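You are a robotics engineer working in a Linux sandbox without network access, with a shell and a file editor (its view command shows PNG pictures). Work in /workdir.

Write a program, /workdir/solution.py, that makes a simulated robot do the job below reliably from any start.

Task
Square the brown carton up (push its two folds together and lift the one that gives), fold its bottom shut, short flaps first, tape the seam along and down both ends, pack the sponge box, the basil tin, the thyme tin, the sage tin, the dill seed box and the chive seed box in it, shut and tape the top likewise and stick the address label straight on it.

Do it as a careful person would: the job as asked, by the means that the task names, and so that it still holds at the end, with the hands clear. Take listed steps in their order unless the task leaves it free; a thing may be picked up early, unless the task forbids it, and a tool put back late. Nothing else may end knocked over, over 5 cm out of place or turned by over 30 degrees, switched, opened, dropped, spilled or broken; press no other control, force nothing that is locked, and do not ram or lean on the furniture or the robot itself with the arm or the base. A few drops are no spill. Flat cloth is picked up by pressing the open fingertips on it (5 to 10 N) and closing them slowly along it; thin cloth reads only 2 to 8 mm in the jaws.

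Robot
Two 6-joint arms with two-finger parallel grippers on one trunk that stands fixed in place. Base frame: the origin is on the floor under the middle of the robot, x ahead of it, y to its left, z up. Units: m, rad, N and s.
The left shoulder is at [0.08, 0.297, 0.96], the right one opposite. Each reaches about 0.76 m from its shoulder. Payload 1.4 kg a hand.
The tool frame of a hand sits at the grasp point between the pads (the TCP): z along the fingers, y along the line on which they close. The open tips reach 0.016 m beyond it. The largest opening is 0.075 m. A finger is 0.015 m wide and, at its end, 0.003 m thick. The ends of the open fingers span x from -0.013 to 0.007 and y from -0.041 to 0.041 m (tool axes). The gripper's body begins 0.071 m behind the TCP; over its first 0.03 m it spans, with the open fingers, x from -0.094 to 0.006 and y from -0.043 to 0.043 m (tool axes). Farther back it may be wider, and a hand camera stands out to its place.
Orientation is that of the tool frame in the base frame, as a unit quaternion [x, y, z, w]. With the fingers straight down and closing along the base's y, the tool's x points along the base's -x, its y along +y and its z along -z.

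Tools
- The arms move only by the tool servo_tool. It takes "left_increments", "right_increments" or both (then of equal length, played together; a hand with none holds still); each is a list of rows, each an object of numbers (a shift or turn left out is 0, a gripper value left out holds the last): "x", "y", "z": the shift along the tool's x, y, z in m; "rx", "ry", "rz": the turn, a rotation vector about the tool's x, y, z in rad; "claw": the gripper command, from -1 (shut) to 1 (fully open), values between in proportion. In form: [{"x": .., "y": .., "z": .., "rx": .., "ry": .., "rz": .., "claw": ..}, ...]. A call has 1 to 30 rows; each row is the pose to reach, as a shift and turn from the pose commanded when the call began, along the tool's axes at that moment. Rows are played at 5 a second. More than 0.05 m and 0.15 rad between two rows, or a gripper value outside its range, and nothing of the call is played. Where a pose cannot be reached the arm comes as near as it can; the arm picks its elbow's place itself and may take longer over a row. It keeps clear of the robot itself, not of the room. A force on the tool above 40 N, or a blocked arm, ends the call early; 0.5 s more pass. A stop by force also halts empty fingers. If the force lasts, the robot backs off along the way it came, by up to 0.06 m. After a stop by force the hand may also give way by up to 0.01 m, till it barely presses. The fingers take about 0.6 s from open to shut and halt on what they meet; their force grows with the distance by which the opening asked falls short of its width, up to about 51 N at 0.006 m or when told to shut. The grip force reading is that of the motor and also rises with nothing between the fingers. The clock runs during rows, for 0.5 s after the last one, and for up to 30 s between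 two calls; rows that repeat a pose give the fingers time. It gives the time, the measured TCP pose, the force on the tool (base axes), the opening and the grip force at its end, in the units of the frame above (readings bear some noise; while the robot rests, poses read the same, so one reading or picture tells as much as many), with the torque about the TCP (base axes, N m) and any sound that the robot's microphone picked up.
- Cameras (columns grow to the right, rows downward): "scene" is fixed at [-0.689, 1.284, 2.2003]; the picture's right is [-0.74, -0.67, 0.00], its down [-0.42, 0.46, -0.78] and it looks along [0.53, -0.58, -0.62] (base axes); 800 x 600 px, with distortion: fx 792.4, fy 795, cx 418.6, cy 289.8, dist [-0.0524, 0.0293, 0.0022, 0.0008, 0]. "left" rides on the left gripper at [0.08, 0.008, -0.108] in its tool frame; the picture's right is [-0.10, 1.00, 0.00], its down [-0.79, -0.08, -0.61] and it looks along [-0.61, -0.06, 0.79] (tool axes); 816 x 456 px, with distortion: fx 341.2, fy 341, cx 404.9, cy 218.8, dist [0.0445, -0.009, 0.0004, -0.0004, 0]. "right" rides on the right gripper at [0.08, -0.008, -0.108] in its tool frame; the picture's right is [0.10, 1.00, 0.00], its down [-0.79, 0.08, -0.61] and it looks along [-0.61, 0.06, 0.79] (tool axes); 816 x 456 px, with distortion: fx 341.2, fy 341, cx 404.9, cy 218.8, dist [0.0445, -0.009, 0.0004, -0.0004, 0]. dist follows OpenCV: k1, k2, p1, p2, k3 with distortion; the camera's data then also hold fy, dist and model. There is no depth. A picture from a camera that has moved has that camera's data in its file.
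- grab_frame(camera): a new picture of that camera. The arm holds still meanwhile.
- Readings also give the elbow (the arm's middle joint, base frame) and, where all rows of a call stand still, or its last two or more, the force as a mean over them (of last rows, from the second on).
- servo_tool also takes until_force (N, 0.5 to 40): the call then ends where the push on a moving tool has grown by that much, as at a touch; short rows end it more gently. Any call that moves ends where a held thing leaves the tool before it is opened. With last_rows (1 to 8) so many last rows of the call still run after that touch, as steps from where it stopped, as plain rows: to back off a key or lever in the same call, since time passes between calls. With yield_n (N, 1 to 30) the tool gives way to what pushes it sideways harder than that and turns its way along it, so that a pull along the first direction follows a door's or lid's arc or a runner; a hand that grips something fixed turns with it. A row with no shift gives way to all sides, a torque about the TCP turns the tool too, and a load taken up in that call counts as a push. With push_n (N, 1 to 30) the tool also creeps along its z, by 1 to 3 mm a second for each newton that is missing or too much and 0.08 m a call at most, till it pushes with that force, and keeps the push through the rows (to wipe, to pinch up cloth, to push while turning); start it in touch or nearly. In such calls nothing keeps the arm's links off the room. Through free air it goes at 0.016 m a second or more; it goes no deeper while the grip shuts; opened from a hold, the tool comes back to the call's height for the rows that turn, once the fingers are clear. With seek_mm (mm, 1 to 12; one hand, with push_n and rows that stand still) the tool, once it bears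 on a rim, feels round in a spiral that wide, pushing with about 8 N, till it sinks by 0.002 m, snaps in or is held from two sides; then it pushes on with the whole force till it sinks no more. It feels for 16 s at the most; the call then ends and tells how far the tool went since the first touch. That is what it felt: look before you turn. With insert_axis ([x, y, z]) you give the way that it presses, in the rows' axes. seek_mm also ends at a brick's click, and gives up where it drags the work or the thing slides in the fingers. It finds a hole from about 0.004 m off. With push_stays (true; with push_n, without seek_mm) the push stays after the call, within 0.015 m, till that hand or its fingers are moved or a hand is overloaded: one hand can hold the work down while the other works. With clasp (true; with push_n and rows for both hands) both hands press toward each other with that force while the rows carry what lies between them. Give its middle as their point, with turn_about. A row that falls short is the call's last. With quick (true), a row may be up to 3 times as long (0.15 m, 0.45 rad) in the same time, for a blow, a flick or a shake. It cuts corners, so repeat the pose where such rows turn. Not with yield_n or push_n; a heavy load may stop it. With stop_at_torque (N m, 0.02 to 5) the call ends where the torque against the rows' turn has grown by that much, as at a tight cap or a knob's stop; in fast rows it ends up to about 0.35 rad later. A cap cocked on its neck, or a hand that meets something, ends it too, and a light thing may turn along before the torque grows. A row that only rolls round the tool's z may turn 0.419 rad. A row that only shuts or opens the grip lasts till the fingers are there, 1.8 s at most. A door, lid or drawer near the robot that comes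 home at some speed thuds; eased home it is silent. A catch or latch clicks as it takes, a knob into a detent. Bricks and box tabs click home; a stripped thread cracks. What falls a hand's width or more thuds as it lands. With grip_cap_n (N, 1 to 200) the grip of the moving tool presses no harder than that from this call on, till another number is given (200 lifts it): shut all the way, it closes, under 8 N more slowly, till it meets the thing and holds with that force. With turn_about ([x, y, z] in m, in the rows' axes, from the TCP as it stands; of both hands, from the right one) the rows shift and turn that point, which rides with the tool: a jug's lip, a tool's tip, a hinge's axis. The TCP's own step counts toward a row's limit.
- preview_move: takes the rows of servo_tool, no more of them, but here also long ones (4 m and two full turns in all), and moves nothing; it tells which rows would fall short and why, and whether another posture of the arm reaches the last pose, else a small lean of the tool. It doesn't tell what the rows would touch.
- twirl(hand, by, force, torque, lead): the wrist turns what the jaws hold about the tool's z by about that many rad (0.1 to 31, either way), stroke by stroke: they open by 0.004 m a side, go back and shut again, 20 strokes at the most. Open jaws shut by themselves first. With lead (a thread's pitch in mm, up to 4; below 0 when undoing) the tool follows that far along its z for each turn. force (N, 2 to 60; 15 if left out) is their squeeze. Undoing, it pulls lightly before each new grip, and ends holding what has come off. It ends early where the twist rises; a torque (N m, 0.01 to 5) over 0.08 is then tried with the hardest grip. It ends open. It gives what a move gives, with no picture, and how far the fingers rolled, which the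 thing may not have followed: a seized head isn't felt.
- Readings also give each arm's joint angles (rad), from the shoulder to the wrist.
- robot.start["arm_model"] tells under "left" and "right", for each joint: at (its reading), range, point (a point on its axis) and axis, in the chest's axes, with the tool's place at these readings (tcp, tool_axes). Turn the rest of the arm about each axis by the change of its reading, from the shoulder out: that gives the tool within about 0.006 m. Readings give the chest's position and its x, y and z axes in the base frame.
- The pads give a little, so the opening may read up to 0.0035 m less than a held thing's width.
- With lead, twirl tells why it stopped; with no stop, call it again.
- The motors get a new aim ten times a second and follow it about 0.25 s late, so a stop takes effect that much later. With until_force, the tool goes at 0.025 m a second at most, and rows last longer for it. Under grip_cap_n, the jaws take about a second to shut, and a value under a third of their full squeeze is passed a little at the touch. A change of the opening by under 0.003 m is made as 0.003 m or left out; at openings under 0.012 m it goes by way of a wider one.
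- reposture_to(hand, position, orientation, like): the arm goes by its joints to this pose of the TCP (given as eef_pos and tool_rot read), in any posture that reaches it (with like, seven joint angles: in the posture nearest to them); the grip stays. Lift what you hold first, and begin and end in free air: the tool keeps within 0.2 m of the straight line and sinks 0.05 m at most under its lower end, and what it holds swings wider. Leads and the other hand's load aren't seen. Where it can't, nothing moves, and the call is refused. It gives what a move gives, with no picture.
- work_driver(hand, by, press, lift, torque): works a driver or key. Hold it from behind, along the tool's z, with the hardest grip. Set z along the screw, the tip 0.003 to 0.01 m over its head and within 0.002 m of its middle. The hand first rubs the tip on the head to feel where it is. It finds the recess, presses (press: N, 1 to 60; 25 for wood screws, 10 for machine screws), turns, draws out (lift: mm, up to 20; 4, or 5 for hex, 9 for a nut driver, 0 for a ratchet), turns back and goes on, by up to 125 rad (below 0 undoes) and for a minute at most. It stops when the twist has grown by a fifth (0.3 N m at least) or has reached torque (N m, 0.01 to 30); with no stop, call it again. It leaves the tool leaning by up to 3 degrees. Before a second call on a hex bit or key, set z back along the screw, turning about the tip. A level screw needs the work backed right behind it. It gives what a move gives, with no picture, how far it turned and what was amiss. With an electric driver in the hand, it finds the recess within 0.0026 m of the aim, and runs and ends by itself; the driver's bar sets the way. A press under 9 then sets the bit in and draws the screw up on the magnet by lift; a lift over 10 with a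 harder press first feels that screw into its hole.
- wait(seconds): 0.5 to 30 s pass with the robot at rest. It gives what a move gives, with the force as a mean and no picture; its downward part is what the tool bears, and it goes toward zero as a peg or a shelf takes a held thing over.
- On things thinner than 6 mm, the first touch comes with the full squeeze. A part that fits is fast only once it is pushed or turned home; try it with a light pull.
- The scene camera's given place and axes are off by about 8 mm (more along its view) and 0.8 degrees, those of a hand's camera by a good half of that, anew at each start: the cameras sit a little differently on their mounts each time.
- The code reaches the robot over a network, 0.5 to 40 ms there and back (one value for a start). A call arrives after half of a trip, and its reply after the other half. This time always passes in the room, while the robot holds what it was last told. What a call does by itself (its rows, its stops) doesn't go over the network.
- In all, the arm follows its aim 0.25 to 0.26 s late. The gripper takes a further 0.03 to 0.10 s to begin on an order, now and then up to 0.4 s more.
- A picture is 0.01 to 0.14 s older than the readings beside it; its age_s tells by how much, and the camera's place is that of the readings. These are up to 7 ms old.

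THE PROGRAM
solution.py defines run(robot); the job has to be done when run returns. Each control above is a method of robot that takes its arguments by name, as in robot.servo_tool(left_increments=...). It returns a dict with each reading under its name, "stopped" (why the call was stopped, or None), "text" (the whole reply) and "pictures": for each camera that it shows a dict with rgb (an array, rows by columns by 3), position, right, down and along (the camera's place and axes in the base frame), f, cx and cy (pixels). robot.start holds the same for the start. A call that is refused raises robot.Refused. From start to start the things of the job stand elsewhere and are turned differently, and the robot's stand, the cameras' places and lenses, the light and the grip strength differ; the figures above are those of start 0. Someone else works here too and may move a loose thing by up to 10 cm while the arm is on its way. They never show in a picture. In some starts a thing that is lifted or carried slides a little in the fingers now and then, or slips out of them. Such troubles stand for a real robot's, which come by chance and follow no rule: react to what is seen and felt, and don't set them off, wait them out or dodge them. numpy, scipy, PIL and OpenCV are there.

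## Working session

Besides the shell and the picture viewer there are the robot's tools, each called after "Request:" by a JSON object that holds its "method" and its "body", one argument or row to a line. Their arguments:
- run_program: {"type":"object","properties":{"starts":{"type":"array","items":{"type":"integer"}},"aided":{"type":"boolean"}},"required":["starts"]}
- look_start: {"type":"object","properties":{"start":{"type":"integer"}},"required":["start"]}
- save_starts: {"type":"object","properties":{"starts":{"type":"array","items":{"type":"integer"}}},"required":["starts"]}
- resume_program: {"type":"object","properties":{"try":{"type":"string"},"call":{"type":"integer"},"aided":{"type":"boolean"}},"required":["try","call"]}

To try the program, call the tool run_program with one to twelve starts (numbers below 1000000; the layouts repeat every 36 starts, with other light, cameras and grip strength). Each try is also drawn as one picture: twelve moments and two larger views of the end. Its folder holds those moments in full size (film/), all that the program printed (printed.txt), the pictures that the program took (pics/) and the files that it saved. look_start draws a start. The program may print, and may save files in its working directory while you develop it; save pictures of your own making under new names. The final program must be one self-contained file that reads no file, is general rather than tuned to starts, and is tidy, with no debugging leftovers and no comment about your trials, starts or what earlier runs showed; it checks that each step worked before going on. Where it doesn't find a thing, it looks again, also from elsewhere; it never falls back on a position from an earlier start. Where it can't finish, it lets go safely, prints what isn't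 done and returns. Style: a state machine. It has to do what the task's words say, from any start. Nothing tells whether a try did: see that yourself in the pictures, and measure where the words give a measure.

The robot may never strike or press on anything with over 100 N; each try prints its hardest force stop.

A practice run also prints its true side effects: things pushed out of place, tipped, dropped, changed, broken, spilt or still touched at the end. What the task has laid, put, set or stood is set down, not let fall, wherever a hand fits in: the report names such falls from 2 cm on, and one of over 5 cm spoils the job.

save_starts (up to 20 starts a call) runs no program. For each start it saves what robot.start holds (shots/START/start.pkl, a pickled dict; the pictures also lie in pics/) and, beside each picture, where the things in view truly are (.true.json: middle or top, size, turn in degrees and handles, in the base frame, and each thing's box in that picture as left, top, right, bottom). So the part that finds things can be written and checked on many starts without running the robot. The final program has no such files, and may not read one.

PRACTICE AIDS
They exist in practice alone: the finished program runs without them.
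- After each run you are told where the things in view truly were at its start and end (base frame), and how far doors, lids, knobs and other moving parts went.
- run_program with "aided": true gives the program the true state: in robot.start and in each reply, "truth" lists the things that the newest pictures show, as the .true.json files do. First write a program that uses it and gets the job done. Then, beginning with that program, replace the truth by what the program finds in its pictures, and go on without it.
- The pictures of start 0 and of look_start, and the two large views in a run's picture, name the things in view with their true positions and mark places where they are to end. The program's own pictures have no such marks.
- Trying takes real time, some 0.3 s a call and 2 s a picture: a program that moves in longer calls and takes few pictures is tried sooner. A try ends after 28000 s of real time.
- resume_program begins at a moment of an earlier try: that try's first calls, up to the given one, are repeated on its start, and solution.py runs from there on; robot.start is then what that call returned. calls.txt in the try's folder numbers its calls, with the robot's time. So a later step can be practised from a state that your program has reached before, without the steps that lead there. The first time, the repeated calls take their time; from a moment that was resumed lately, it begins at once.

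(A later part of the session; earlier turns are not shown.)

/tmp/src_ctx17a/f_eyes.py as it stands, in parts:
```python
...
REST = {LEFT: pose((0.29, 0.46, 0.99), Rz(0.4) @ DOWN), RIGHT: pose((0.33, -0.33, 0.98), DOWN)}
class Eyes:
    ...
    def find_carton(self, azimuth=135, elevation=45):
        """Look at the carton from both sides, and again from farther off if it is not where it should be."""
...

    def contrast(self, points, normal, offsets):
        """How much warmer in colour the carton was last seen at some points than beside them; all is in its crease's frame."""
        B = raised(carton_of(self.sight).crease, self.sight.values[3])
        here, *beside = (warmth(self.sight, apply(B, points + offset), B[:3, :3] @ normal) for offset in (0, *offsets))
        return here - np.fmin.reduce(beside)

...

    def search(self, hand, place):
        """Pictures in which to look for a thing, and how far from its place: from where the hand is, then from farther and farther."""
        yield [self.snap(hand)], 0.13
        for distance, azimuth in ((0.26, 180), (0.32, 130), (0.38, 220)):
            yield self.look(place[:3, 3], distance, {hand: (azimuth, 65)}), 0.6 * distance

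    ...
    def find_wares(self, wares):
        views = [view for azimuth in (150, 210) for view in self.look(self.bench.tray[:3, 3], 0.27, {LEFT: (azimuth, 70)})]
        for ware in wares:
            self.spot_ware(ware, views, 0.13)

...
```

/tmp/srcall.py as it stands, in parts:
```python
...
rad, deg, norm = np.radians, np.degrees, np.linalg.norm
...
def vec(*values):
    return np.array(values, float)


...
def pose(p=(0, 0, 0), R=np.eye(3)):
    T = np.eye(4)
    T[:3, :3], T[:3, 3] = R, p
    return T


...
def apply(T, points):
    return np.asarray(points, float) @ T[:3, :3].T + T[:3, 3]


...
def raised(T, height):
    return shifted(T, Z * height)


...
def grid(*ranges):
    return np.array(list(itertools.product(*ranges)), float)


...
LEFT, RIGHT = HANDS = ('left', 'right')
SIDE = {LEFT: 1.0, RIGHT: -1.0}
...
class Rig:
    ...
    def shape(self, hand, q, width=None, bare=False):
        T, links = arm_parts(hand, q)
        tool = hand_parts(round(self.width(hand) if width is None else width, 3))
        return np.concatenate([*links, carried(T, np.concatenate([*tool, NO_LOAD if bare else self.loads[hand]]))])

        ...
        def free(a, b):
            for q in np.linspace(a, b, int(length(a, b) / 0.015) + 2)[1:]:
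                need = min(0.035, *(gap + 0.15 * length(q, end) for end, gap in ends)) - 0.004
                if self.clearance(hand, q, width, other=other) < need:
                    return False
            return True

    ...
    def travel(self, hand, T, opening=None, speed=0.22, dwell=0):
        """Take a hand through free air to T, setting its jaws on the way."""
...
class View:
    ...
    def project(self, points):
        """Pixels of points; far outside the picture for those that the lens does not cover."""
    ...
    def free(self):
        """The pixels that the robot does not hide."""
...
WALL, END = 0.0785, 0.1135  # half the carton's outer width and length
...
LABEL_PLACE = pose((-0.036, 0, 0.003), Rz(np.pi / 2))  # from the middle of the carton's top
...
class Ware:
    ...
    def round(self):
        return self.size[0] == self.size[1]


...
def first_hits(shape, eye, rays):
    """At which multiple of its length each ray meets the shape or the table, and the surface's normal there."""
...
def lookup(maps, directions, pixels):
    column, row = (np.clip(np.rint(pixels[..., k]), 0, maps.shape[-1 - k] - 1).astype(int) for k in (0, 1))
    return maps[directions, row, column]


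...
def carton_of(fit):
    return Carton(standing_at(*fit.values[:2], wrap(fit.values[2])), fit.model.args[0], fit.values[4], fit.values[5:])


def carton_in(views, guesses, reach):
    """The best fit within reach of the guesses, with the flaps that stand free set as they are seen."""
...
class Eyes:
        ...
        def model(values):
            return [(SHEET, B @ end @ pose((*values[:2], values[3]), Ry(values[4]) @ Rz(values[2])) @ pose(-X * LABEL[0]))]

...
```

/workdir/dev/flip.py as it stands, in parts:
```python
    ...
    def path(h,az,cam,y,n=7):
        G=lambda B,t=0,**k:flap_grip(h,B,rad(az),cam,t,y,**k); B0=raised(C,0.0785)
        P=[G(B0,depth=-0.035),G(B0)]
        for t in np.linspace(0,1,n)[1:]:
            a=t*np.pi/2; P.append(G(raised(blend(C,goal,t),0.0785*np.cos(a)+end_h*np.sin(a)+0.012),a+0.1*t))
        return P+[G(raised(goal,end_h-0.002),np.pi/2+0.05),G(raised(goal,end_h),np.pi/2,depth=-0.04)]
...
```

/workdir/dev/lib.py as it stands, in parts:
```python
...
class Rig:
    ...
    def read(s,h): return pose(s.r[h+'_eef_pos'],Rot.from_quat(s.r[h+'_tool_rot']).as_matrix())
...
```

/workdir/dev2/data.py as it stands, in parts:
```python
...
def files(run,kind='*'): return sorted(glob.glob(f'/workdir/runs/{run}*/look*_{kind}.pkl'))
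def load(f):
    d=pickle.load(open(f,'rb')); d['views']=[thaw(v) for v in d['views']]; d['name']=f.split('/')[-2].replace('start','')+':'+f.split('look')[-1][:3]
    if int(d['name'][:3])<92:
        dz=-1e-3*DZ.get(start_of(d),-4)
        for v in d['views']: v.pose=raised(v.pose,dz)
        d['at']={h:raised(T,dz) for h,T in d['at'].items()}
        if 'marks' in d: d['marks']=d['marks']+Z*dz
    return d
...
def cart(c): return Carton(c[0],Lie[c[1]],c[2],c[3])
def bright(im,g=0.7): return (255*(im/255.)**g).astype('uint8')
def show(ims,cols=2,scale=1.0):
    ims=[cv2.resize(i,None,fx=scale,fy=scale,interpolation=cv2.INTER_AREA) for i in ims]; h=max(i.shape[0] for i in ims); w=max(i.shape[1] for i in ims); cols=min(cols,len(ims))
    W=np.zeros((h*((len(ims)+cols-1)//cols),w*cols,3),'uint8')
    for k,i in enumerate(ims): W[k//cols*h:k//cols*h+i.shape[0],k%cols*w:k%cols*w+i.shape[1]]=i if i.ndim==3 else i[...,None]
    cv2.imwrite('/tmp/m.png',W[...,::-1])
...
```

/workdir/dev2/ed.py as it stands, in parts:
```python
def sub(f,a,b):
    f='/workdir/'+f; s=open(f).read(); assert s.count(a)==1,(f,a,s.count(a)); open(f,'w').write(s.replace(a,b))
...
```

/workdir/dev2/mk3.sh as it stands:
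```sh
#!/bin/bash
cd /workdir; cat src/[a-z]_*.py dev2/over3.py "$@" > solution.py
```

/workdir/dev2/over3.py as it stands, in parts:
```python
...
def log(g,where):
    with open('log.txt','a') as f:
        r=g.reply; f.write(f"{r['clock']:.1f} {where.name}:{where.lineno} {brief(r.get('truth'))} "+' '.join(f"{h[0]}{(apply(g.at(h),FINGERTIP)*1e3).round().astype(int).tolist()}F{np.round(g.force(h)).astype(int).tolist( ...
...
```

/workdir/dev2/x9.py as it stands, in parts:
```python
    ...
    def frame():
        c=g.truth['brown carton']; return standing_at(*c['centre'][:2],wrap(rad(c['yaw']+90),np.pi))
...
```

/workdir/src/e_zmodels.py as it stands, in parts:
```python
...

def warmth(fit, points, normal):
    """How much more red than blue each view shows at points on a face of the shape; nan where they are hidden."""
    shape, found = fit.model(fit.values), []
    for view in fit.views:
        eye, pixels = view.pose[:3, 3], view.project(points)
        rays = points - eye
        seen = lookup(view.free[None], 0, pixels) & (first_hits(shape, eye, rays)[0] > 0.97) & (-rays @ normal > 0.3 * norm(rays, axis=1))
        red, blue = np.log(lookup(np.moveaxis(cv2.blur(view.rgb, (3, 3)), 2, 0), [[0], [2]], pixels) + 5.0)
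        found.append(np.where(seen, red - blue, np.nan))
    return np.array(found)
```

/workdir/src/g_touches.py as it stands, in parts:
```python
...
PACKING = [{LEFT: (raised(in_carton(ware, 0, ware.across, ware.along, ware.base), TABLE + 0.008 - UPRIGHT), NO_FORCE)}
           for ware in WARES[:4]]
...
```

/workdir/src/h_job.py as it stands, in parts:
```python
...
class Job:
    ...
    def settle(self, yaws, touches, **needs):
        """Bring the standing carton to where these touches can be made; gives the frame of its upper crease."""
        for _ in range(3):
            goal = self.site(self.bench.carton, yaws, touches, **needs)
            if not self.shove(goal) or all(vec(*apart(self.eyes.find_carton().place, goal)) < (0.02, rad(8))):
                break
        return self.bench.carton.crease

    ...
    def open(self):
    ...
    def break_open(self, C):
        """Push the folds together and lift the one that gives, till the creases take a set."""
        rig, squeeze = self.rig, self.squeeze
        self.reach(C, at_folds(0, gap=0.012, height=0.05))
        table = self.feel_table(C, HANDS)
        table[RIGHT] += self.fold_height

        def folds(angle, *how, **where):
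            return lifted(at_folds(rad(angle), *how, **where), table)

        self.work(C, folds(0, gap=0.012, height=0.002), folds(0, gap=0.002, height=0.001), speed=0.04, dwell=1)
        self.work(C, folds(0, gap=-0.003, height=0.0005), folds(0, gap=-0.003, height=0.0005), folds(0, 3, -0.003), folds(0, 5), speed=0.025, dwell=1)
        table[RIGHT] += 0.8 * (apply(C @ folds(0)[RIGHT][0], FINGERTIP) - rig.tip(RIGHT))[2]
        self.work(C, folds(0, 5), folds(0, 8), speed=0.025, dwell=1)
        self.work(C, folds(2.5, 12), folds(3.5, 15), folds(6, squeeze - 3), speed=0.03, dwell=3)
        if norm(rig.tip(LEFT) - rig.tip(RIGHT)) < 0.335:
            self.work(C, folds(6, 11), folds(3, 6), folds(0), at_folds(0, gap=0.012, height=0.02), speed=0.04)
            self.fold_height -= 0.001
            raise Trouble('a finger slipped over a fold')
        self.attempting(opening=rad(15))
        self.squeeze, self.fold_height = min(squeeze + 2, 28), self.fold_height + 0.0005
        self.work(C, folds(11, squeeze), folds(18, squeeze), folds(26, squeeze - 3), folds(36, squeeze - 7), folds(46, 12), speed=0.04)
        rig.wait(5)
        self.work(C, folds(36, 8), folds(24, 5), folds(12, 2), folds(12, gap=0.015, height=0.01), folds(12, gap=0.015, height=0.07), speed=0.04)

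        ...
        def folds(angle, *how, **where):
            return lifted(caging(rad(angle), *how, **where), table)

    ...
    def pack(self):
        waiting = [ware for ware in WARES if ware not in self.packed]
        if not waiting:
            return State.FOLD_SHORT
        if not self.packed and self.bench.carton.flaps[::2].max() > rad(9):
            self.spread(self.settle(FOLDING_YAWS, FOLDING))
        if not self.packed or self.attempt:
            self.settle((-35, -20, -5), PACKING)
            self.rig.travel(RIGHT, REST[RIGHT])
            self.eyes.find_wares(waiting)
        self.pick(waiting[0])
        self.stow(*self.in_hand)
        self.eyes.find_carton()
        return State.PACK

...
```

```bash
cd /workdir && python3 - <<'E'
import sys; sys.path.insert(0,'dev2')
from ed import *
sub('src/h_job.py',"folds(0, gap=-0.003, height=0.0005), folds(0, gap=-0.003, height=0.0005), ","folds(0, gap=-0.003, height=0.0005), ")
E
python3 dev2/an.py 105_start10 | cut -c1-190; cat runs/105_start10/printed.txt | cut -c1-700; cat dev2/lf.sh; bash dev2/lf.sh 105_start10 "stow|pick|TROUBLE" 150 | awk '$1>1235 && $1<1290'
```

```text
== 105_start10
   225 carton n2 0.63 TUBE [0.444 0.052] yaw -15 open 2 [-0 -0 -0 0.] vs guess [2, -9, -25] ERR [-2, -1, 0] 2 [0 0 0 0.]
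   783 hold 0.49 [-3.1 -3.8 -0.6 -0.3]
   938 ends bareFalse[.35,.35,.33,.85,.82,.83]
   1251 stow:2297 out of reach, : row 9 (row 9: the arm would meet the other arm; short by 0.017 m and 0.0 rad)
   1254.6 # TROUBLE a pose was out of reach
   1796 hold 0.51 [-6. -3.2 0.2 0.1]
   1945 ends n2 0.61 UPRIGHT [ 0.455 -0.07 ] yaw 10 open 88 [90 90 90 90.] vs guess [1, 0, 0] ERR [-2, 1, 0] 87 [nan 91 90 91.] bare True [-0.09, -0.25, -0.13, 0.91, 0.88, 0.89]
   2023 hold 0.45 [-2. -2.8 -0.7 -0.5]
   2174 ends n2 0.60 UPRIGHT [ 0.454 -0.071] yaw 10 open 88 [90 90 90 90.] vs guess [0, -2, 0] ERR [-2, 0, 0] 87 [nan 90 90 91.] bare True [-0.05, -0.22, 0.01, 0.93, 0.88, 0.87]
   2241 hanging 0.67 [10.1 10.2 3. 3.4 45.8]
   fold_long2 fold_long3 fold_long4 fold_long2 | min share {'carton': 0.4, 'gun': 0.54, 'ends': 0.6, 'wares': 0.61, 'ware': 0.48, 'label': 0.79}
SURVEY 0; SQUARE 157; STAND 286; FOLD_SHORT 333; FOLD_LONG 422; TAPE 639; CHECK_TAPE 892; TURN 938; PACK 1018; Trying to pack the goods: a pose was out of reach.
  at 1255 pack:2240 stow:2297 follow:409
FOLD_SHORT 1428; FOLD_LONG 1577; TAPE 1719; CHECK_TAPE 1900; TAPE 1946; CHECK_TAPE 2128; The tape may not run down both ends.
RETURN_GUN 2174; LABEL 2202; DONE 2288; END DONE 2299 cpu 427
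grep -E "$2" /workdir/runs/$1/log.txt | sed -E 's/[lrb]W[0-9]+ //g; s/[lrbf]T-?[0-9]+ //g; s/[lr]B[0-9]+ //g; s/\|(label|gun) \[[^]]*\] -?[0-9]+ [0-9]+//g; s/fold_flap//' | cut -c1-${3:-150}
1235.7 pick:2260 |carton [0.43, 0.009, 0.792] -109 90  l[554, 428, 769]F[-1, 0, 2]w72 r[277, -71, 1014]F[-1, 0, 1]w75
1238.9 pick:2261 |carton [0.43, 0.009, 0.792] -109 90  l[554, 428, 767]F[0, 0, 1]w49 r[277, -71, 1014]F[1, 0, 0]w75
1240.0 pick:2267 |carton [0.43, 0.009, 0.792] -109 90  l[554, 429, 824]F[-2, 0, -2]w49 r[277, -71, 1014]F[0, 0, 0]w75
1249.4 stow:2295 |carton [0.43, 0.009, 0.792] -109 90  l[359, 51, 959]F[-4, 4, -2]w49 r[277, -71, 1014]F[0, -1, 0]w75
1251.7 stow:2297 bB90 |carton [0.43, 0.009, 0.792] -109 90  l[359, 50, 849]F[1, 0, 1]w49 r[277, -71, 1014]F[0, 0, 0]w75out of reach, approached as far
1254.6 stow:2308 |carton [0.43, 0.009, 0.792] -109 90  l[358, 50, 957]F[2, -3, 1]w49 r[277, -71, 1014]F[0, -1, -1]w75
1254.6 # TROUBLE a pose was out of reach
```

```bash
cd /workdir && cat > /tmp/t3.py <<'E'
from data import *
ims=[]
for f in files(sys.argv[1],'ends'):
    d=load(f); B=cart(d['carton']).crease
    for v in d['views']:
        side=SIDE[v.hand]; P=apply(B,grid((-0.09,0.09),[side*END],(0.03,-0.11))); px=v.project(P); lo=np.maximum(px.min(0)-10,0).astype(int); hi=(px.max(0)+10).astype(int)
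        im=bright(v.rgb)[lo[1]:hi[1],lo[0]:hi[0]]; ims.append(cv2.resize(im,(330,int(330*im.shape[0]/im.shape[1])),interpolation=cv2.INTER_CUBIC)[:330])
show(ims[0::2]+ims[1::2],len(ims)//2)
E
dev2/py /tmp/t3.py 105_start10
```

```text
(no output)
```

View /tmp/m.png

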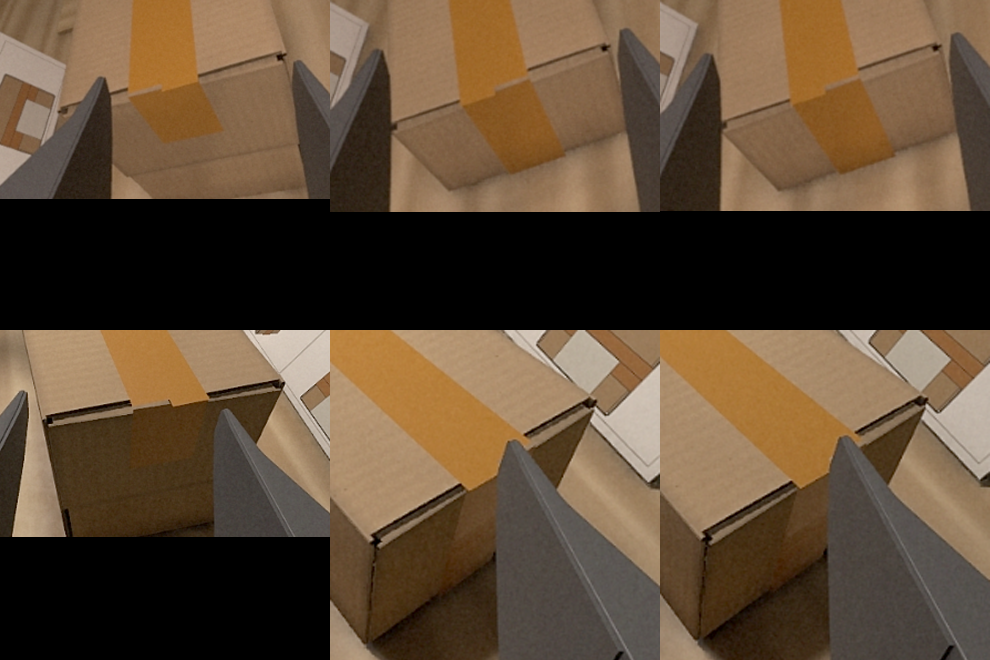

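```bash
cd /workdir && cat > /tmp/t4.py <<'E'
from data import *
def colours(fit,points,normal):
    shape, found = fit.model(fit.values), []
    for view in fit.views:
        eye, pixels = view.pose[:3, 3], view.project(points)
        rays = points - eye
        seen = lookup(view.free[None], 0, pixels) & (first_hits(shape, eye, rays)[0] > 0.97) & (-rays @ normal > 0.3 * norm(rays, axis=1))
        c = np.log(lookup(np.moveaxis(cv2.blur(view.rgb, (3, 3)), 2, 0), [[0],[1], [2]], pixels) + 5.0)
        found.append(np.where(seen, c, np.nan))
    return np.array(found)
for f in files('09[89]','ends')+files('10','ends'):
    d=load(f); fit=carton_in(d['views'][-2:],[cart(d['carton'])],0.02); B=raised(carton_of(fit).crease,fit.values[3]); o=''
    for side in (-1,1):
        def diff(x0,x1,depth):
            a,b=(colours(fit,apply(B,grid([x],[side*END],vec(-0.003,0,0.003)-depth)),B[:3,1]*side) for x in (x0,x1))
            return (a-b).mean(2)
        def m(x0,x1,depth):
            e=np.concatenate([diff(x0*h,x1*h,depth) for h in (-1,1)]); return e[~np.isnan(e[:,0])]
        for depth in (0.012,0.032):
            e=m(0.015,0.034,depth); n=m(0.036,0.055,depth)
            o+=' |'+' '.join(f"{(r-b)*100:.0f}/{(r+g+b)*33:.0f}" for r,g,b in e[:2])+' n '+' '.join(f"{(r-b)*100:.0f}/{(r+g+b)*33:.0f}" for r,g,b in n[:2]) if side<0 else ''
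        if side>0: e=m(0.015,0.034,0.032); o+=' ||'+' '.join(f"{(r-b)*100:.0f}/{(r+g+b)*33:.0f}" for r,g,b in e[:2])
    print(d['name'],d['carton'][1][:2],o)
E
dev2/py /tmp/t4.py
```

```text
098_4:044 BO  |51/-11 34/5 n 4/1 |56/-15 n 4/1 ||80/-33 77/-22
098_8:039 BO  |26/5 n 1/0 |31/0 n 1/1 ||81/-31 78/-23
099_1:026 BO  |40/-3 n 4/-0 |38/-3 n 1/-0 ||81/-33 79/-22
099_1:078 UP  |44/1 n -10/9 |49/-10 n -7/2 ||84/-33 79/-25
099_4:029 BO  |49/-8 n 2/1 |49/-11 n -1/3 ||84/-34 75/-21
099_4:074 UP  |23/8 21/4 n 0/0 0/-2 |13/10 n 1/-5 ||91/-36 81/-27
099_8:027 BO  |29/3 n -0/2 |34/-2 n -3/5 ||69/-24 69/-17
100_0:027 BO  |18/12 n 3/1 |50/-7 n 2/3 ||75/-27 61/-15
100_0:076 UP  |32/0 n 12/-9 |46/-10 n 16/-12 ||81/-30 80/-26
100_2:031 BO  |25/1 n -2/4 |32/-3 n -3/3 ||77/-32 75/-20
100_2:076 UP  |39/-2 n 0/0 |40/-9 n -9/-2 ||80/-33 78/-25
100_3:037 BO  |34/4 n -3/4 |29/6 n 1/-1 ||79/-33 70/-16
100_5:035 BO  |55/-9 25/7 n 1/-0 |44/-5 28/0 n 5/-1 ||85/-27
100_5:082 UP  |36/0 24/5 n -12/11 |40/-5 27/1 n -8/-1 10/-4 ||76/-26 85/-31
100_6:035 BO  |47/-2 n 4/5 |29/7 n -1/-3 ||78/-26
100_6:087 UP  |55/-4 49/-3 n -7/6 |37/-3 44/-6 n 1/-1 ||75/-28 83/-27
100_8:063 BO  |27/3 n 3/-1 |35/-3 n 1/2 ||80/-27 75/-20
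100_8:109 UP  | n  | n  ||82/-28 84/-27
105_10:036 BO  |35/2 n -0/5 |35/-2 n 2/5 ||82/-33 82/-23
105_10:090 UP  |-9/42 n 13/-5 -4/1 |-25/42 n 4/-7 ||88/-30 85/-29
105_10:101 UP  |-1/36 n 11/-6 6/-4 |-22/41 n -8/3 ||82/-29 88/-30
```

```bash
cd /workdir && python3 - <<'E'
import sys; sys.path.insert(0,'dev2')
from ed import *
f='src/e_zmodels.py'
s=open(f).read(); i=s.index('def warmth(')
s=s[:i]+'''def shades(fit, points, normal):
    """The warmth and the brightness that each view shows at points on a face of the shape; nan where they are hidden."""
    shape, found = fit.model(fit.values), []
    for view in fit.views:
        eye, pixels = view.pose[:3, 3], view.project(points)
        rays = points - eye
        seen = lookup(view.free[None], 0, pixels) & (first_hits(shape, eye, rays)[0] > 0.97) & (-rays @ normal > 0.3 * norm(rays, axis=1))
        red, green, blue = np.log(lookup(np.moveaxis(cv2.blur(view.rgb, (3, 3)), 2, 0), [[0], [1], [2]], pixels) + 5.0)
        found.append(np.where(seen, [red - blue, (red + green + blue) / 3], np.nan))
    return np.stack(found, 1)


'''
open(f,'w').write(s)
f='src/f_eyes.py'
s=open(f).read(); i=s.index('    def contrast('); j=s.index('    def search(')
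s=s[:i]+'''    def contrast(self, points, normal, offset):
        """How much warmer and brighter the carton was last seen at some points than beside them; all is in its crease's frame."""
        B = raised(carton_of(self.sight).crease, self.sight.values[3])
        here, beside = (shades(self.sight, apply(B, places), B[:3, :3] @ normal) for places in (points, points + offset))
        return here - beside

    def taped(self, side, depth):
        """How well the tape's edges show so far down one of the carton's ends: tape is warmer than card, or it gleams."""
        edges = [self.contrast(grid([0.015 * half], [side * END], vec(-0.003, 0, 0.003) - depth), Y * side, 0.019 * half * X) for half in (-1, 1)]
        warmer, brighter = np.concatenate(edges, 1).mean(2)
        return np.fmax.reduce(np.fmax(warmer + brighter, brighter / 2))

    def sees_bare_end(self):
        self.find_carton(azimuth=105, elevation=30)
        return any(self.taped(side, depth) < 0.12 for side in (-1, 1) for depth in (0.012, 0.032))

    def sees_label_on_carton(self):
        spots = apply(LABEL_PLACE, grid((-0.04, -0.02, 0, 0.02, 0.04), (0, 0.02), [0]))
        return (np.fmin.reduce(self.contrast(spots, Z, spots * (-2, 0, 0))[0]) < -0.2).sum() >= 4

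'''+s[j:]
open(f,'w').write(s)
sub('src/h_job.py',"""            self.settle((-35, -20, -5), PACKING)
            self.rig.travel(RIGHT, REST[RIGHT])
            self.eyes.find_wares(waiting)
""","""            self.settle((-35, -20, -5), PACKING)
        self.rig.travel(RIGHT, REST[RIGHT])
        if not self.packed or self.attempt:
            self.eyes.find_wares(waiting)
""")
E
grep -n "warmth" src/*.py dev2/over3.py | cut -c1-120
cat > /tmp/t4.py <<'E'
from data import *
class E(Eyes):
    def __init__(s): pass
e=E()
for f in files('100_start8','ends')+files('105','ends')+files('099_start4','ends'):
    d=load(f); e.sight=carton_in(d['views'][-2:],[cart(d['carton'])],0.02)
    print(d['name'],[round(float(e.taped(s,z)),2) for s in (-1,1) for z in (0.012,0.032)],e.sees_label_on_carton())
for r in ('105_start10','100_start8','099_start4'):
    d=load(files(r,'carton')[-1]); e.sight=carton_in(d['views'][-2:],[cart(d['carton'])],0.02); print(d['name'],e.sees_label_on_carton())
E
dev2/py /tmp/t4.py
```

```text
src/e_zmodels.py:350:    """The warmth and the brightness that each view shows at points on a face of the shape; nan whe
100_8:063 [0.3, 0.33, 0.55, 0.55] False
100_8:109 [nan, nan, 0.54, 0.56] False
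105_10:036 [0.37, 0.33, 0.59, 0.59] False
105_10:090 [0.33, 0.21, 0.58, 0.58] False
105_10:101 [0.36, 0.21, 0.58, 0.57] False
099_4:029 [0.41, 0.39, 0.04, 0.54] False
099_4:074 [0.31, 0.23, 0.01, 0.54] False
105_10:108 True
100_8:116 True
099_4:081 True
```

```bash
cd /workdir && dev2/mk3.sh && python3 -c "compile(open('solution.py').read(),'s','exec')"
```

```text
(no output)
```

Request:
{"method": "run_program", "body": {
  "starts": [3,13,14,15,17],
  "aided": true
}}

```text
start 3: the program ran to its end; ended at 2213 s after 738 calls; force stops 0; side effects: none; picture: runs/107_start3/film.png
truly, at the start (base frame, m): brown carton middle [0.525, 0.048, 0.742], turned -98.0 degrees; sponge box middle [0.591, 0.283, 0.77], turned 180.0 degrees; brown carton inside top [0.481, 0.054, 0.818], turned -98.0 degrees; basil tin middle [0.502, 0.458, 0.765], turned 169.0 degrees; thyme tin middle [0.498, 0.37, 0.765], turned 177.0 degrees; sage tin middle [0.494, 0.282, 0.765], turned -175.0 degrees; dill seed box middle [0.599, 0.455, 0.761], turned 175.0 degrees; chive seed box middle [0.596, 0.373, 0.761], turned 177.0 degrees; address label middle [0.5, -0.455, 0.824], turned -86.0 degrees; brown carton back bottom flap middle [0.418, -0.089, 0.751], turned to 0.0 degrees (shut 90.0, open 0.0); brown carton right bottom flap middle [0.417, -0.124, 0.744], turned to -0.0 degrees (shut 90.0, open 0.0); brown carton front bottom flap middle [0.437, 0.06, 0.742], turned to 0.0 degrees (shut 90.0, open 0.0); brown carton left bottom flap middle [0.446, 0.094, 0.748], turned to 0.0 degrees (shut 90.0, open 0.0); brown carton back wall middle [0.506, -0.1, 0.751], turned to 178.0 degrees (shut 90.0, open 0.0); brown carton left wall middle [0.53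, 0.083, 0.748], turned to 2.0 degrees (shut 90.0, open 0.0); brown carton back top flap middle [0.594, -0.112, 0.751], turned to 0.0 degrees (shut 90.0, open 0.0)
truly, at the end (base frame, m): brown carton middle [0.512, -0.075, 0.792], turned -78.0 degrees; sponge box middle [0.394, -0.1, 0.766], turned 102.0 degrees; sage tin middle [0.391, -0.109, 0.803], turned 112.0 degrees; dill seed box middle [0.482, -0.064, 0.79], turned 107.0 degrees; chive seed box middle [0.477, -0.094, 0.813], turned -170.0 degrees; address label middle [0.5, -0.455, 0.824], turned -86.0 degrees; brown carton back top flap middle [0.363, -0.112, 0.881], turned to -1.4 degrees (shut 90.0, open 0.0); brown carton right top flap middle [0.452, -0.166, 0.835], turned to 96.0 degrees (shut 90.0, open 0.0); brown carton right wall middle [0.461, -0.203, 0.792], turned to 87.5 degrees (shut 90.0, open 0.0); green tape gun middle [0.486, -0.323, 0.778], turned 5.0 degrees; brown carton back wall middle [0.363, -0.112, 0.792], turned to 92.5 degrees (shut 90.0, open 0.0); tape board middle [0.5, -0.387, 0.744], turned -86.0 degrees; label feeder middle [0.526, -0.453, 0.786], turned -86.0 degrees; brown carton right bottom flap middle [0.451, -0.166, 0.745], turned to 89.7 degrees (shut 90.0, open 0.0); brown carton front top flap middle [0.513, -0.074, 0.881], turned to -1.4 degrees (shut 90.0, open 0.0); brown carton left top flap middle [0.424, -0.019, 0.852], turned to 70.8 degrees (shut 90.0, open 0.0)
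truly, parts that move: brown carton back bottom flap turns from 90 (shut) to 0 (open) degrees: 0 at the start, -2.5 to 90.4 on the way, 90 at the end; brown carton right bottom flap turns from 90 (shut) to 0 (open) degrees: -0 at the start, -0 to 152.8 on the way, 89.7 at the end; brown carton front bottom flap turns from 90 (shut) to 0 (open) degrees: 0 at the start, -1.5 to 90.4 on the way, 90 at the end; brown carton left bottom flap turns from 90 (shut) to 0 (open) degrees: 0 at the start, 0 to 155 on the way, 89.7 at the end; brown carton back wall turns from 90 (shut) to 0 (open) degrees: 178 at the start, 45 to 178 on the way, 92.5 at the end; brown carton left wall turns from 90 (shut) to 0 (open) degrees: 2 at the start, 2 to 115.2 on the way, 87.5 at the end; brown carton back top flap turns from 90 (shut) to 0 (open) degrees: 0 at the start, -11 to 3.7 on the way, -1.4 at the end; brown carton left top flap turns from 90 (shut) to 0 (open) degrees: 0 at the start, 0 to 118 on the way, 70.8 at the end
SURVEY 0; OPEN 157; SQUARE 278; STAND 336; FOLD_SHORT 388; FOLD_LONG 430; TAPE 578; CHECK_TAPE 788; TURN 841; PACK 950; FOLD_SHORT 1450; END FOLD_SHORT 2213 cpu 424

start 13: the program ran to its end; ended at 1908 s after 676 calls; force stops 0; side effects: none; picture: runs/107_start13/film.png
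truly, at the start (base frame, m): brown carton middle [0.397, 0.074, 0.742], turned -80.0 degrees; sponge box middle [0.458, 0.271, 0.77], turned 175.0 degrees; brown carton inside top [0.353, 0.067, 0.818], turned -80.0 degrees; basil tin middle [0.385, 0.453, 0.765], turned 164.0 degrees; thyme tin middle [0.373, 0.366, 0.765], turned 172.0 degrees; sage tin middle [0.361, 0.279, 0.765], turned -180.0 degrees; dill seed box middle [0.482, 0.442, 0.761], turned 169.0 degrees; chive seed box middle [0.471, 0.36, 0.761], turned 172.0 degrees; address label middle [0.402, -0.449, 0.824], turned -90.0 degrees; brown carton front bottom flap middle [0.309, 0.059, 0.742], turned to 0.0 degrees (shut 90.0, open 0.0); brown carton left bottom flap middle [0.307, 0.094, 0.748], turned to 0.0 degrees (shut 90.0, open 0.0); brown carton back bottom flap middle [0.334, -0.089, 0.751], turned to 0.0 degrees (shut 90.0, open 0.0); goods board middle [0.423, 0.359, 0.744], turned 172.0 degrees; brown carton left wall middle [0.391, 0.109, 0.748], turned to 2.0 degrees (shut 90.0, open 0.0); brown carton back wall middle [0.422, -0.074, 0.751], turned to 178.0 degrees (shut 90.0, open 0.0); brown carton left top flap middle [0.474, 0.123, 0.748], turned to 0.0 degrees (shut 90.0, open 0.0)
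truly, at the end (base frame, m): brown carton middle [0.525, -0.057, 0.792], turned -76.0 degrees; address label middle [0.42, -0.089, 0.846], turned 13.0 degrees; green tape gun middle [0.406, -0.314, 0.778], turned 0.0 degrees; label feeder middle [0.429, -0.449, 0.786], turned -90.0 degrees; tape board middle [0.408, -0.381, 0.744], turned -90.0 degrees; brown carton right top flap middle [0.467, -0.15, 0.839], turned to 90.1 degrees (shut 90.0, open 0.0); brown carton right wall middle [0.478, -0.187, 0.792], turned to 87.4 degrees (shut 90.0, open 0.0); brown carton back top flap middle [0.415, -0.091, 0.843], turned to 90.0 degrees (shut 90.0, open 0.0); goods board middle [0.423, 0.359, 0.744], turned 172.0 degrees; brown carton back wall middle [0.377, -0.1, 0.793], turned to 92.6 degrees (shut 90.0, open 0.0); brown carton front top flap middle [0.488, -0.066, 0.843], turned to 90.1 degrees (shut 90.0, open 0.0); brown carton left top flap middle [0.435, -0.007, 0.839], turned to 90.0 degrees (shut 90.0, open 0.0); brown carton left wall middle [0.424, 0.03, 0.792], turned to 87.4 degrees (shut 90.0, open 0.0)
truly, parts that move: brown carton front bottom flap turns from 90 (shut) to 0 (open) degrees: 0 at the start, -8 to 90.4 on the way, 90 at the end; brown carton left bottom flap turns from 90 (shut) to 0 (open) degrees: 0 at the start, 0 to 151.1 on the way, 89.7 at the end; brown carton back bottom flap turns from 90 (shut) to 0 (open) degrees: 0 at the start, -9.1 to 90.4 on the way, 90 at the end; brown carton left wall turns from 90 (shut) to 0 (open) degrees: 2 at the start, 2 to 115.3 on the way, 87.4 at the end; brown carton back wall turns from 90 (shut) to 0 (open) degrees: 178 at the start, 45 to 178 on the way, 92.6 at the end; brown carton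 left top flap turns from 90 (shut) to 0 (open) degrees: 0 at the start, 0 to 149.8 on the way, 90 at the end; brown carton front top flap turns from 90 (shut) to 0 (open) degrees: 0 at the start, -10.4 to 90.3 on the way, 90.1 at the end; brown carton back top flap turns from 90 (shut) to 0 (open) degrees: 0 at the start, -9.4 to 90.3 on the way, 90 at the end
SURVEY 0; OPEN 158; SQUARE 251; STAND 311; FOLD_SHORT 363; FOLD_LONG 451; TAPE 564; CHECK_TAPE 768; TURN 814; PACK 893; FOLD_SHORT 1276; FOLD_LONG 1433; TAPE 1548; CHECK_TAPE 1733; RETURN_GUN 1781; LABEL 1808; DONE 1894; END DONE 1908 cpu 397

start 14: the program ran to its end; ended at 1869 s after 680 calls; force stops 0; side effects: none; picture: runs/107_start14/film.png
truly, at the start (base frame, m): brown carton middle [0.479, 0.179, 0.742], turned -94.0 degrees; sponge box middle [0.532, 0.522, 0.77], turned -74.0 degrees; brown carton inside top [0.434, 0.182, 0.818], turned -94.0 degrees; basil tin middle [0.389, 0.388, 0.765], turned -85.0 degrees; thyme tin middle [0.475, 0.409, 0.765], turned -77.0 degrees; sage tin middle [0.56, 0.429, 0.765], turned -69.0 degrees; dill seed box middle [0.365, 0.482, 0.761], turned -79.0 degrees; chive seed box middle [0.445, 0.501, 0.761], turned -77.0 degrees; address label middle [0.487, -0.371, 0.824], turned -83.0 degrees; brown carton back bottom flap middle [0.381, 0.035, 0.751], turned to 0.0 degrees (shut 90.0, open 0.0); brown carton right bottom flap middle [0.383, 0.0, 0.744], turned to -0.0 degrees (shut 90.0, open 0.0); brown carton front bottom flap middle [0.39, 0.184, 0.742], turned to 0.0 degrees (shut 90.0, open 0.0); brown carton back wall middle [0.47, 0.029, 0.751], turned to 178.0 degrees (shut 90.0, open 0.0); brown carton left bottom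 flap middle [0.396, 0.219, 0.748], turned to 0.0 degrees (shut 90.0, open 0.0); brown carton left wall middle [0.481, 0.214, 0.748], turned to 2.0 degrees (shut 90.0, open 0.0); brown carton back top flap middle [0.558, 0.024, 0.751], turned to 0.0 degrees (shut 90.0, open 0.0)
truly, at the end (base frame, m): brown carton middle [0.505, 0.126, 0.792], turned -78.0 degrees; address label middle [0.399, 0.096, 0.845], turned 11.0 degrees; label feeder middle [0.513, -0.368, 0.786], turned -83.0 degrees; green tape gun middle [0.468, -0.239, 0.778], turned 6.0 degrees; tape board middle [0.484, -0.303, 0.744], turned -83.0 degrees; goods board middle [0.463, 0.457, 0.744], turned -77.0 degrees; brown carton left wall middle [0.408, 0.217, 0.792], turned to 87.4 degrees (shut 90.0, open 0.0); brown carton left top flap middle [0.417, 0.181, 0.834], turned to 98.1 degrees (shut 90.0, open 0.0); brown carton right wall middle [0.453, -0.002, 0.792], turned to 87.4 degrees (shut 90.0, open 0.0); brown carton back top flap middle [0.393, 0.097, 0.843], turned to 90.2 degrees (shut 90.0, open 0.0); brown carton right top flap middle [0.444, 0.035, 0.837], turned to 93.4 degrees (shut 90.0, open 0.0); brown carton front top flap middle [0.468, 0.119, 0.843], turned to 90.4 degrees (shut 90.0, open 0.0); brown carton back wall middle [0.356, 0.089, 0.792], turned to 92.6 degrees (shut 90.0, open 0.0)
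truly, parts that move: brown carton back bottom flap turns from 90 (shut) to 0 (open) degrees: 0 at the start, -9.8 to 90.3 on the way, 90 at the end; brown carton right bottom flap turns from 90 (shut) to 0 (open) degrees: -0 at the start, -0 to 151.3 on the way, 89.7 at the end; brown carton front bottom flap turns from 90 (shut) to 0 (open) degrees: 0 at the start, -7.7 to 90.4 on the way, 90 at the end; brown carton back wall turns from 90 (shut) to 0 (open) degrees: 178 at the start, 45 to 178 on the way, 92.6 at the end; brown carton left bottom flap turns from 90 (shut) to 0 (open) degrees: 0 at the start, 0 to 151.6 on the way, 89.7 at the end; brown carton left wall turns from 90 (shut) to 0 (open) degrees: 2 at the start, 2 to 135.1 on the way, 87.4 at the end; brown carton back top flap turns from 90 (shut) to 0 (open) degrees: 0 at the start, -9.5 to 90.4 on the way, 90.2 at the end; brown carton left top flap turns from 90 (shut) to 0 (open) degrees: 0 at the start, 0 to 162.4 on the way, 98.1 at the end
SURVEY 0; OPEN 155; SQUARE 247; STAND 304; FOLD_SHORT 357; FOLD_LONG 440; TAPE 546; CHECK_TAPE 744; TURN 796; PACK 906; FOLD_SHORT 1280; FOLD_LONG 1400; Trying to fold the long flaps: the carton has been moved.
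  at 1459 fold_long:2088 reach:1820 confirm_carton:1405
TAPE 1522; CHECK_TAPE 1706; RETURN_GUN 1754; LABEL 1780; DONE 1859; END DONE 1870 cpu 384

start 15: the program ran to its end; ended at 1871 s after 661 calls; force stops 0; side effects: none; picture: runs/107_start15/film.png
truly, at the start (base frame, m): brown carton middle [0.483, -0.041, 0.742], turned -76.0 degrees; sponge box middle [0.55, 0.187, 0.77], turned -171.0 degrees; brown carton inside top [0.439, -0.052, 0.818], turned -76.0 degrees; basil tin middle [0.435, 0.345, 0.765], turned 179.0 degrees; thyme tin middle [0.445, 0.258, 0.765], turned -174.0 degrees; sage tin middle [0.454, 0.17, 0.765], turned -166.0 degrees; dill seed box middle [0.531, 0.358, 0.761], turned -176.0 degrees; chive seed box middle [0.54, 0.277, 0.761], turned -174.0 degrees; address label middle [0.493, -0.53, 0.824], turned -90.0 degrees; brown carton left bottom flap middle [0.392, -0.027, 0.748], turned to 0.0 degrees (shut 90.0, open 0.0); brown carton front bottom flap middle [0.396, -0.062, 0.742], turned to 0.0 degrees (shut 90.0, open 0.0); brown carton back bottom flap middle [0.432, -0.208, 0.751], turned to 0.0 degrees (shut 90.0, open 0.0); brown carton left wall middle [0.474, -0.007, 0.748], turned to 2.0 degrees (shut 90.0, open 0.0); brown carton back wall middle [0.518, -0.187, 0.751], turned to 178.0 degrees (shut 90.0, open 0.0); brown carton left top flap middle [0.557, 0.013, 0.748], turned to 0.0 degrees (shut 90.0, open 0.0); brown carton front top flap middle [0.569, -0.02, 0.742], turned to 0.0 degrees (shut 90.0, open 0.0)
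truly, at the end (base frame, m): brown carton middle [0.53, -0.054, 0.792], turned -79.0 degrees; address label middle [0.423, -0.081, 0.846], turned 11.0 degrees; brown carton right top flap middle [0.468, -0.145, 0.839], turned to 90.7 degrees (shut 90.0, open 0.0); brown carton right wall middle [0.477, -0.182, 0.792], turned to 87.4 degrees (shut 90.0, open 0.0); green tape gun middle [0.496, -0.396, 0.778], turned -1.0 degrees; brown carton back top flap middle [0.418, -0.083, 0.843], turned to 90.0 degrees (shut 90.0, open 0.0); brown carton back wall middle [0.381, -0.09, 0.792], turned to 92.6 degrees (shut 90.0, open 0.0); tape board middle [0.499, -0.462, 0.744], turned -90.0 degrees; label feeder middle [0.52, -0.53, 0.786], turned -90.0 degrees; brown carton front top flap middle [0.493, -0.061, 0.843], turned to 90.2 degrees (shut 90.0, open 0.0); goods board middle [0.494, 0.264, 0.744], turned -174.0 degrees; brown carton left top flap middle [0.443, 0.0, 0.839], turned to 90.6 degrees (shut 90.0, open 0.0); brown carton left wall middle [0.433, 0.037, 0.792], turned to 87.4 degrees (shut 90.0, open 0.0)
truly, parts that move: brown carton left bottom flap turns from 90 (shut) to 0 (open) degrees: 0 at the start, 0 to 150.3 on the way, 89.7 at the end; brown carton front bottom flap turns from 90 (shut) to 0 (open) degrees: 0 at the start, -1.5 to 90.4 on the way, 90 at the end; brown carton back bottom flap turns from 90 (shut) to 0 (open) degrees: 0 at the start, -2.9 to 90.4 on the way, 90 at the end; brown carton left wall turns from 90 (shut) to 0 (open) degrees: 2 at the start, 2 to 116.9 on the way, 87.4 at the end; brown carton back wall turns from 90 (shut) to 0 (open) degrees: 178 at the start, 45 to 178 on the way, 92.6 at the end; brown carton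 left top flap turns from 90 (shut) to 0 (open) degrees: 0 at the start, 0 to 151.3 on the way, 90.6 at the end; brown carton front top flap turns from 90 (shut) to 0 (open) degrees: 0 at the start, -9.4 to 90.3 on the way, 90.2 at the end; brown carton back top flap turns from 90 (shut) to 0 (open) degrees: 0 at the start, -8.7 to 90.4 on the way, 90 at the end
SURVEY 0; OPEN 156; SQUARE 288; STAND 344; FOLD_SHORT 395; FOLD_LONG 447; TAPE 566; CHECK_TAPE 772; TURN 823; PACK 905; FOLD_SHORT 1290; FOLD_LONG 1408; TAPE 1519; CHECK_TAPE 1706; RETURN_GUN 1752; LABEL 1781; DONE 1860; END DONE 1871 cpu 373

start 17: the program ran to its end; ended at 1981 s after 713 calls; force stops 0; side effects: none; picture: runs/107_start17/film.png
truly, at the start (base frame, m): sponge box middle [0.385, 0.273, 0.77], turned 119.0 degrees; brown carton inside top [0.448, 0.081, 0.818], turned -114.0 degrees; basil tin middle [0.495, 0.435, 0.765], turned 108.0 degrees; thyme tin middle [0.416, 0.396, 0.765], turned 116.0 degrees; sage tin middle [0.337, 0.358, 0.765], turned 124.0 degrees; dill seed box middle [0.539, 0.349, 0.761], turned 113.0 degrees; chive seed box middle [0.465, 0.313, 0.761], turned 116.0 degrees; address label middle [0.452, -0.448, 0.824], turned -84.0 degrees; brown carton back bottom flap middle [0.345, -0.037, 0.751], turned to 0.0 degrees (shut 90.0, open 0.0); brown carton right bottom flap middle [0.334, -0.071, 0.744], turned to -0.0 degrees (shut 90.0, open 0.0); brown carton back wall middle [0.426, -0.074, 0.751], turned to 178.0 degrees (shut 90.0, open 0.0); brown carton front bottom flap middle [0.407, 0.099, 0.742], turned to 0.0 degrees (shut 90.0, open 0.0); brown carton left bottom flap middle [0.425, 0.13, 0.748], turned to 0.0 degrees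 (shut 90.0, open 0.0); brown carton back top flap middle [0.507, -0.111, 0.751], turned to 0.0 degrees (shut 90.0, open 0.0); brown carton left wall middle [0.503, 0.095, 0.748], turned to 2.0 degrees (shut 90.0, open 0.0); goods board middle [0.438, 0.351, 0.744], turned 116.0 degrees
truly, at the end (base frame, m): brown carton middle [0.53, -0.054, 0.792], turned -80.0 degrees; address label middle [0.421, -0.08, 0.845], turned 10.0 degrees; green tape gun middle [0.436, -0.313, 0.778], turned 6.0 degrees; tape board middle [0.45, -0.38, 0.744], turned -84.0 degrees; brown carton right top flap middle [0.466, -0.143, 0.839], turned to 90.2 degrees (shut 90.0, open 0.0); label feeder middle [0.478, -0.445, 0.786], turned -84.0 degrees; brown carton right wall middle [0.475, -0.181, 0.792], turned to 87.4 degrees (shut 90.0, open 0.0); brown carton back top flap middle [0.417, -0.081, 0.843], turned to 90.1 degrees (shut 90.0, open 0.0); goods board middle [0.438, 0.351, 0.744], turned 116.0 degrees; brown carton back wall middle [0.38, -0.087, 0.792], turned to 92.6 degrees (shut 90.0, open 0.0); brown carton front top flap middle [0.492, -0.061, 0.843], turned to 90.2 degrees (shut 90.0, open 0.0); brown carton left top flap middle [0.443, 0.002, 0.837], turned to 93.7 degrees (shut 90.0, open 0.0); brown carton left wall middle [0.435, 0.039, 0.792], turned to 87.4 degrees (shut 90.0, open 0.0)
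truly, parts that move: brown carton back bottom flap turns from 90 (shut) to 0 (open) degrees: 0 at the start, -9 to 90.4 on the way, 90 at the end; brown carton right bottom flap turns from 90 (shut) to 0 (open) degrees: -0 at the start, -0 to 153.3 on the way, 89.7 at the end; brown carton back wall turns from 90 (shut) to 0 (open) degrees: 178 at the start, 45 to 178 on the way, 92.6 at the end; brown carton front bottom flap turns from 90 (shut) to 0 (open) degrees: 0 at the start, -8.3 to 90.4 on the way, 90 at the end; brown carton left bottom flap turns from 90 (shut) to 0 (open) degrees: 0 at the start, 0 to 151.2 on the way, 89.7 at the end; brown carton back top flap turns from 90 (shut) to 0 (open) degrees: 0 at the start, -7.9 to 90.4 on the way, 90.1 at the end; brown carton left wall turns from 90 (shut) to 0 (open) degrees: 2 at the start, 2 to 116 on the way, 87.4 at the end; brown carton left top flap turns from 90 (shut) to 0 (open) degrees: 0 at the start, 0 to 156.4 on the way, 93.7 at the end
SURVEY 0; OPEN 158; SQUARE 284; STAND 341; FOLD_SHORT 396; FOLD_LONG 483; TAPE 591; CHECK_TAPE 782; TURN 826; PACK 942; FOLD_SHORT 1310; FOLD_LONG 1466; TAPE 1632; CHECK_TAPE 1814; RETURN_GUN 1863; LABEL 1890; DONE 1970; END DONE 1981 cpu 403
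```

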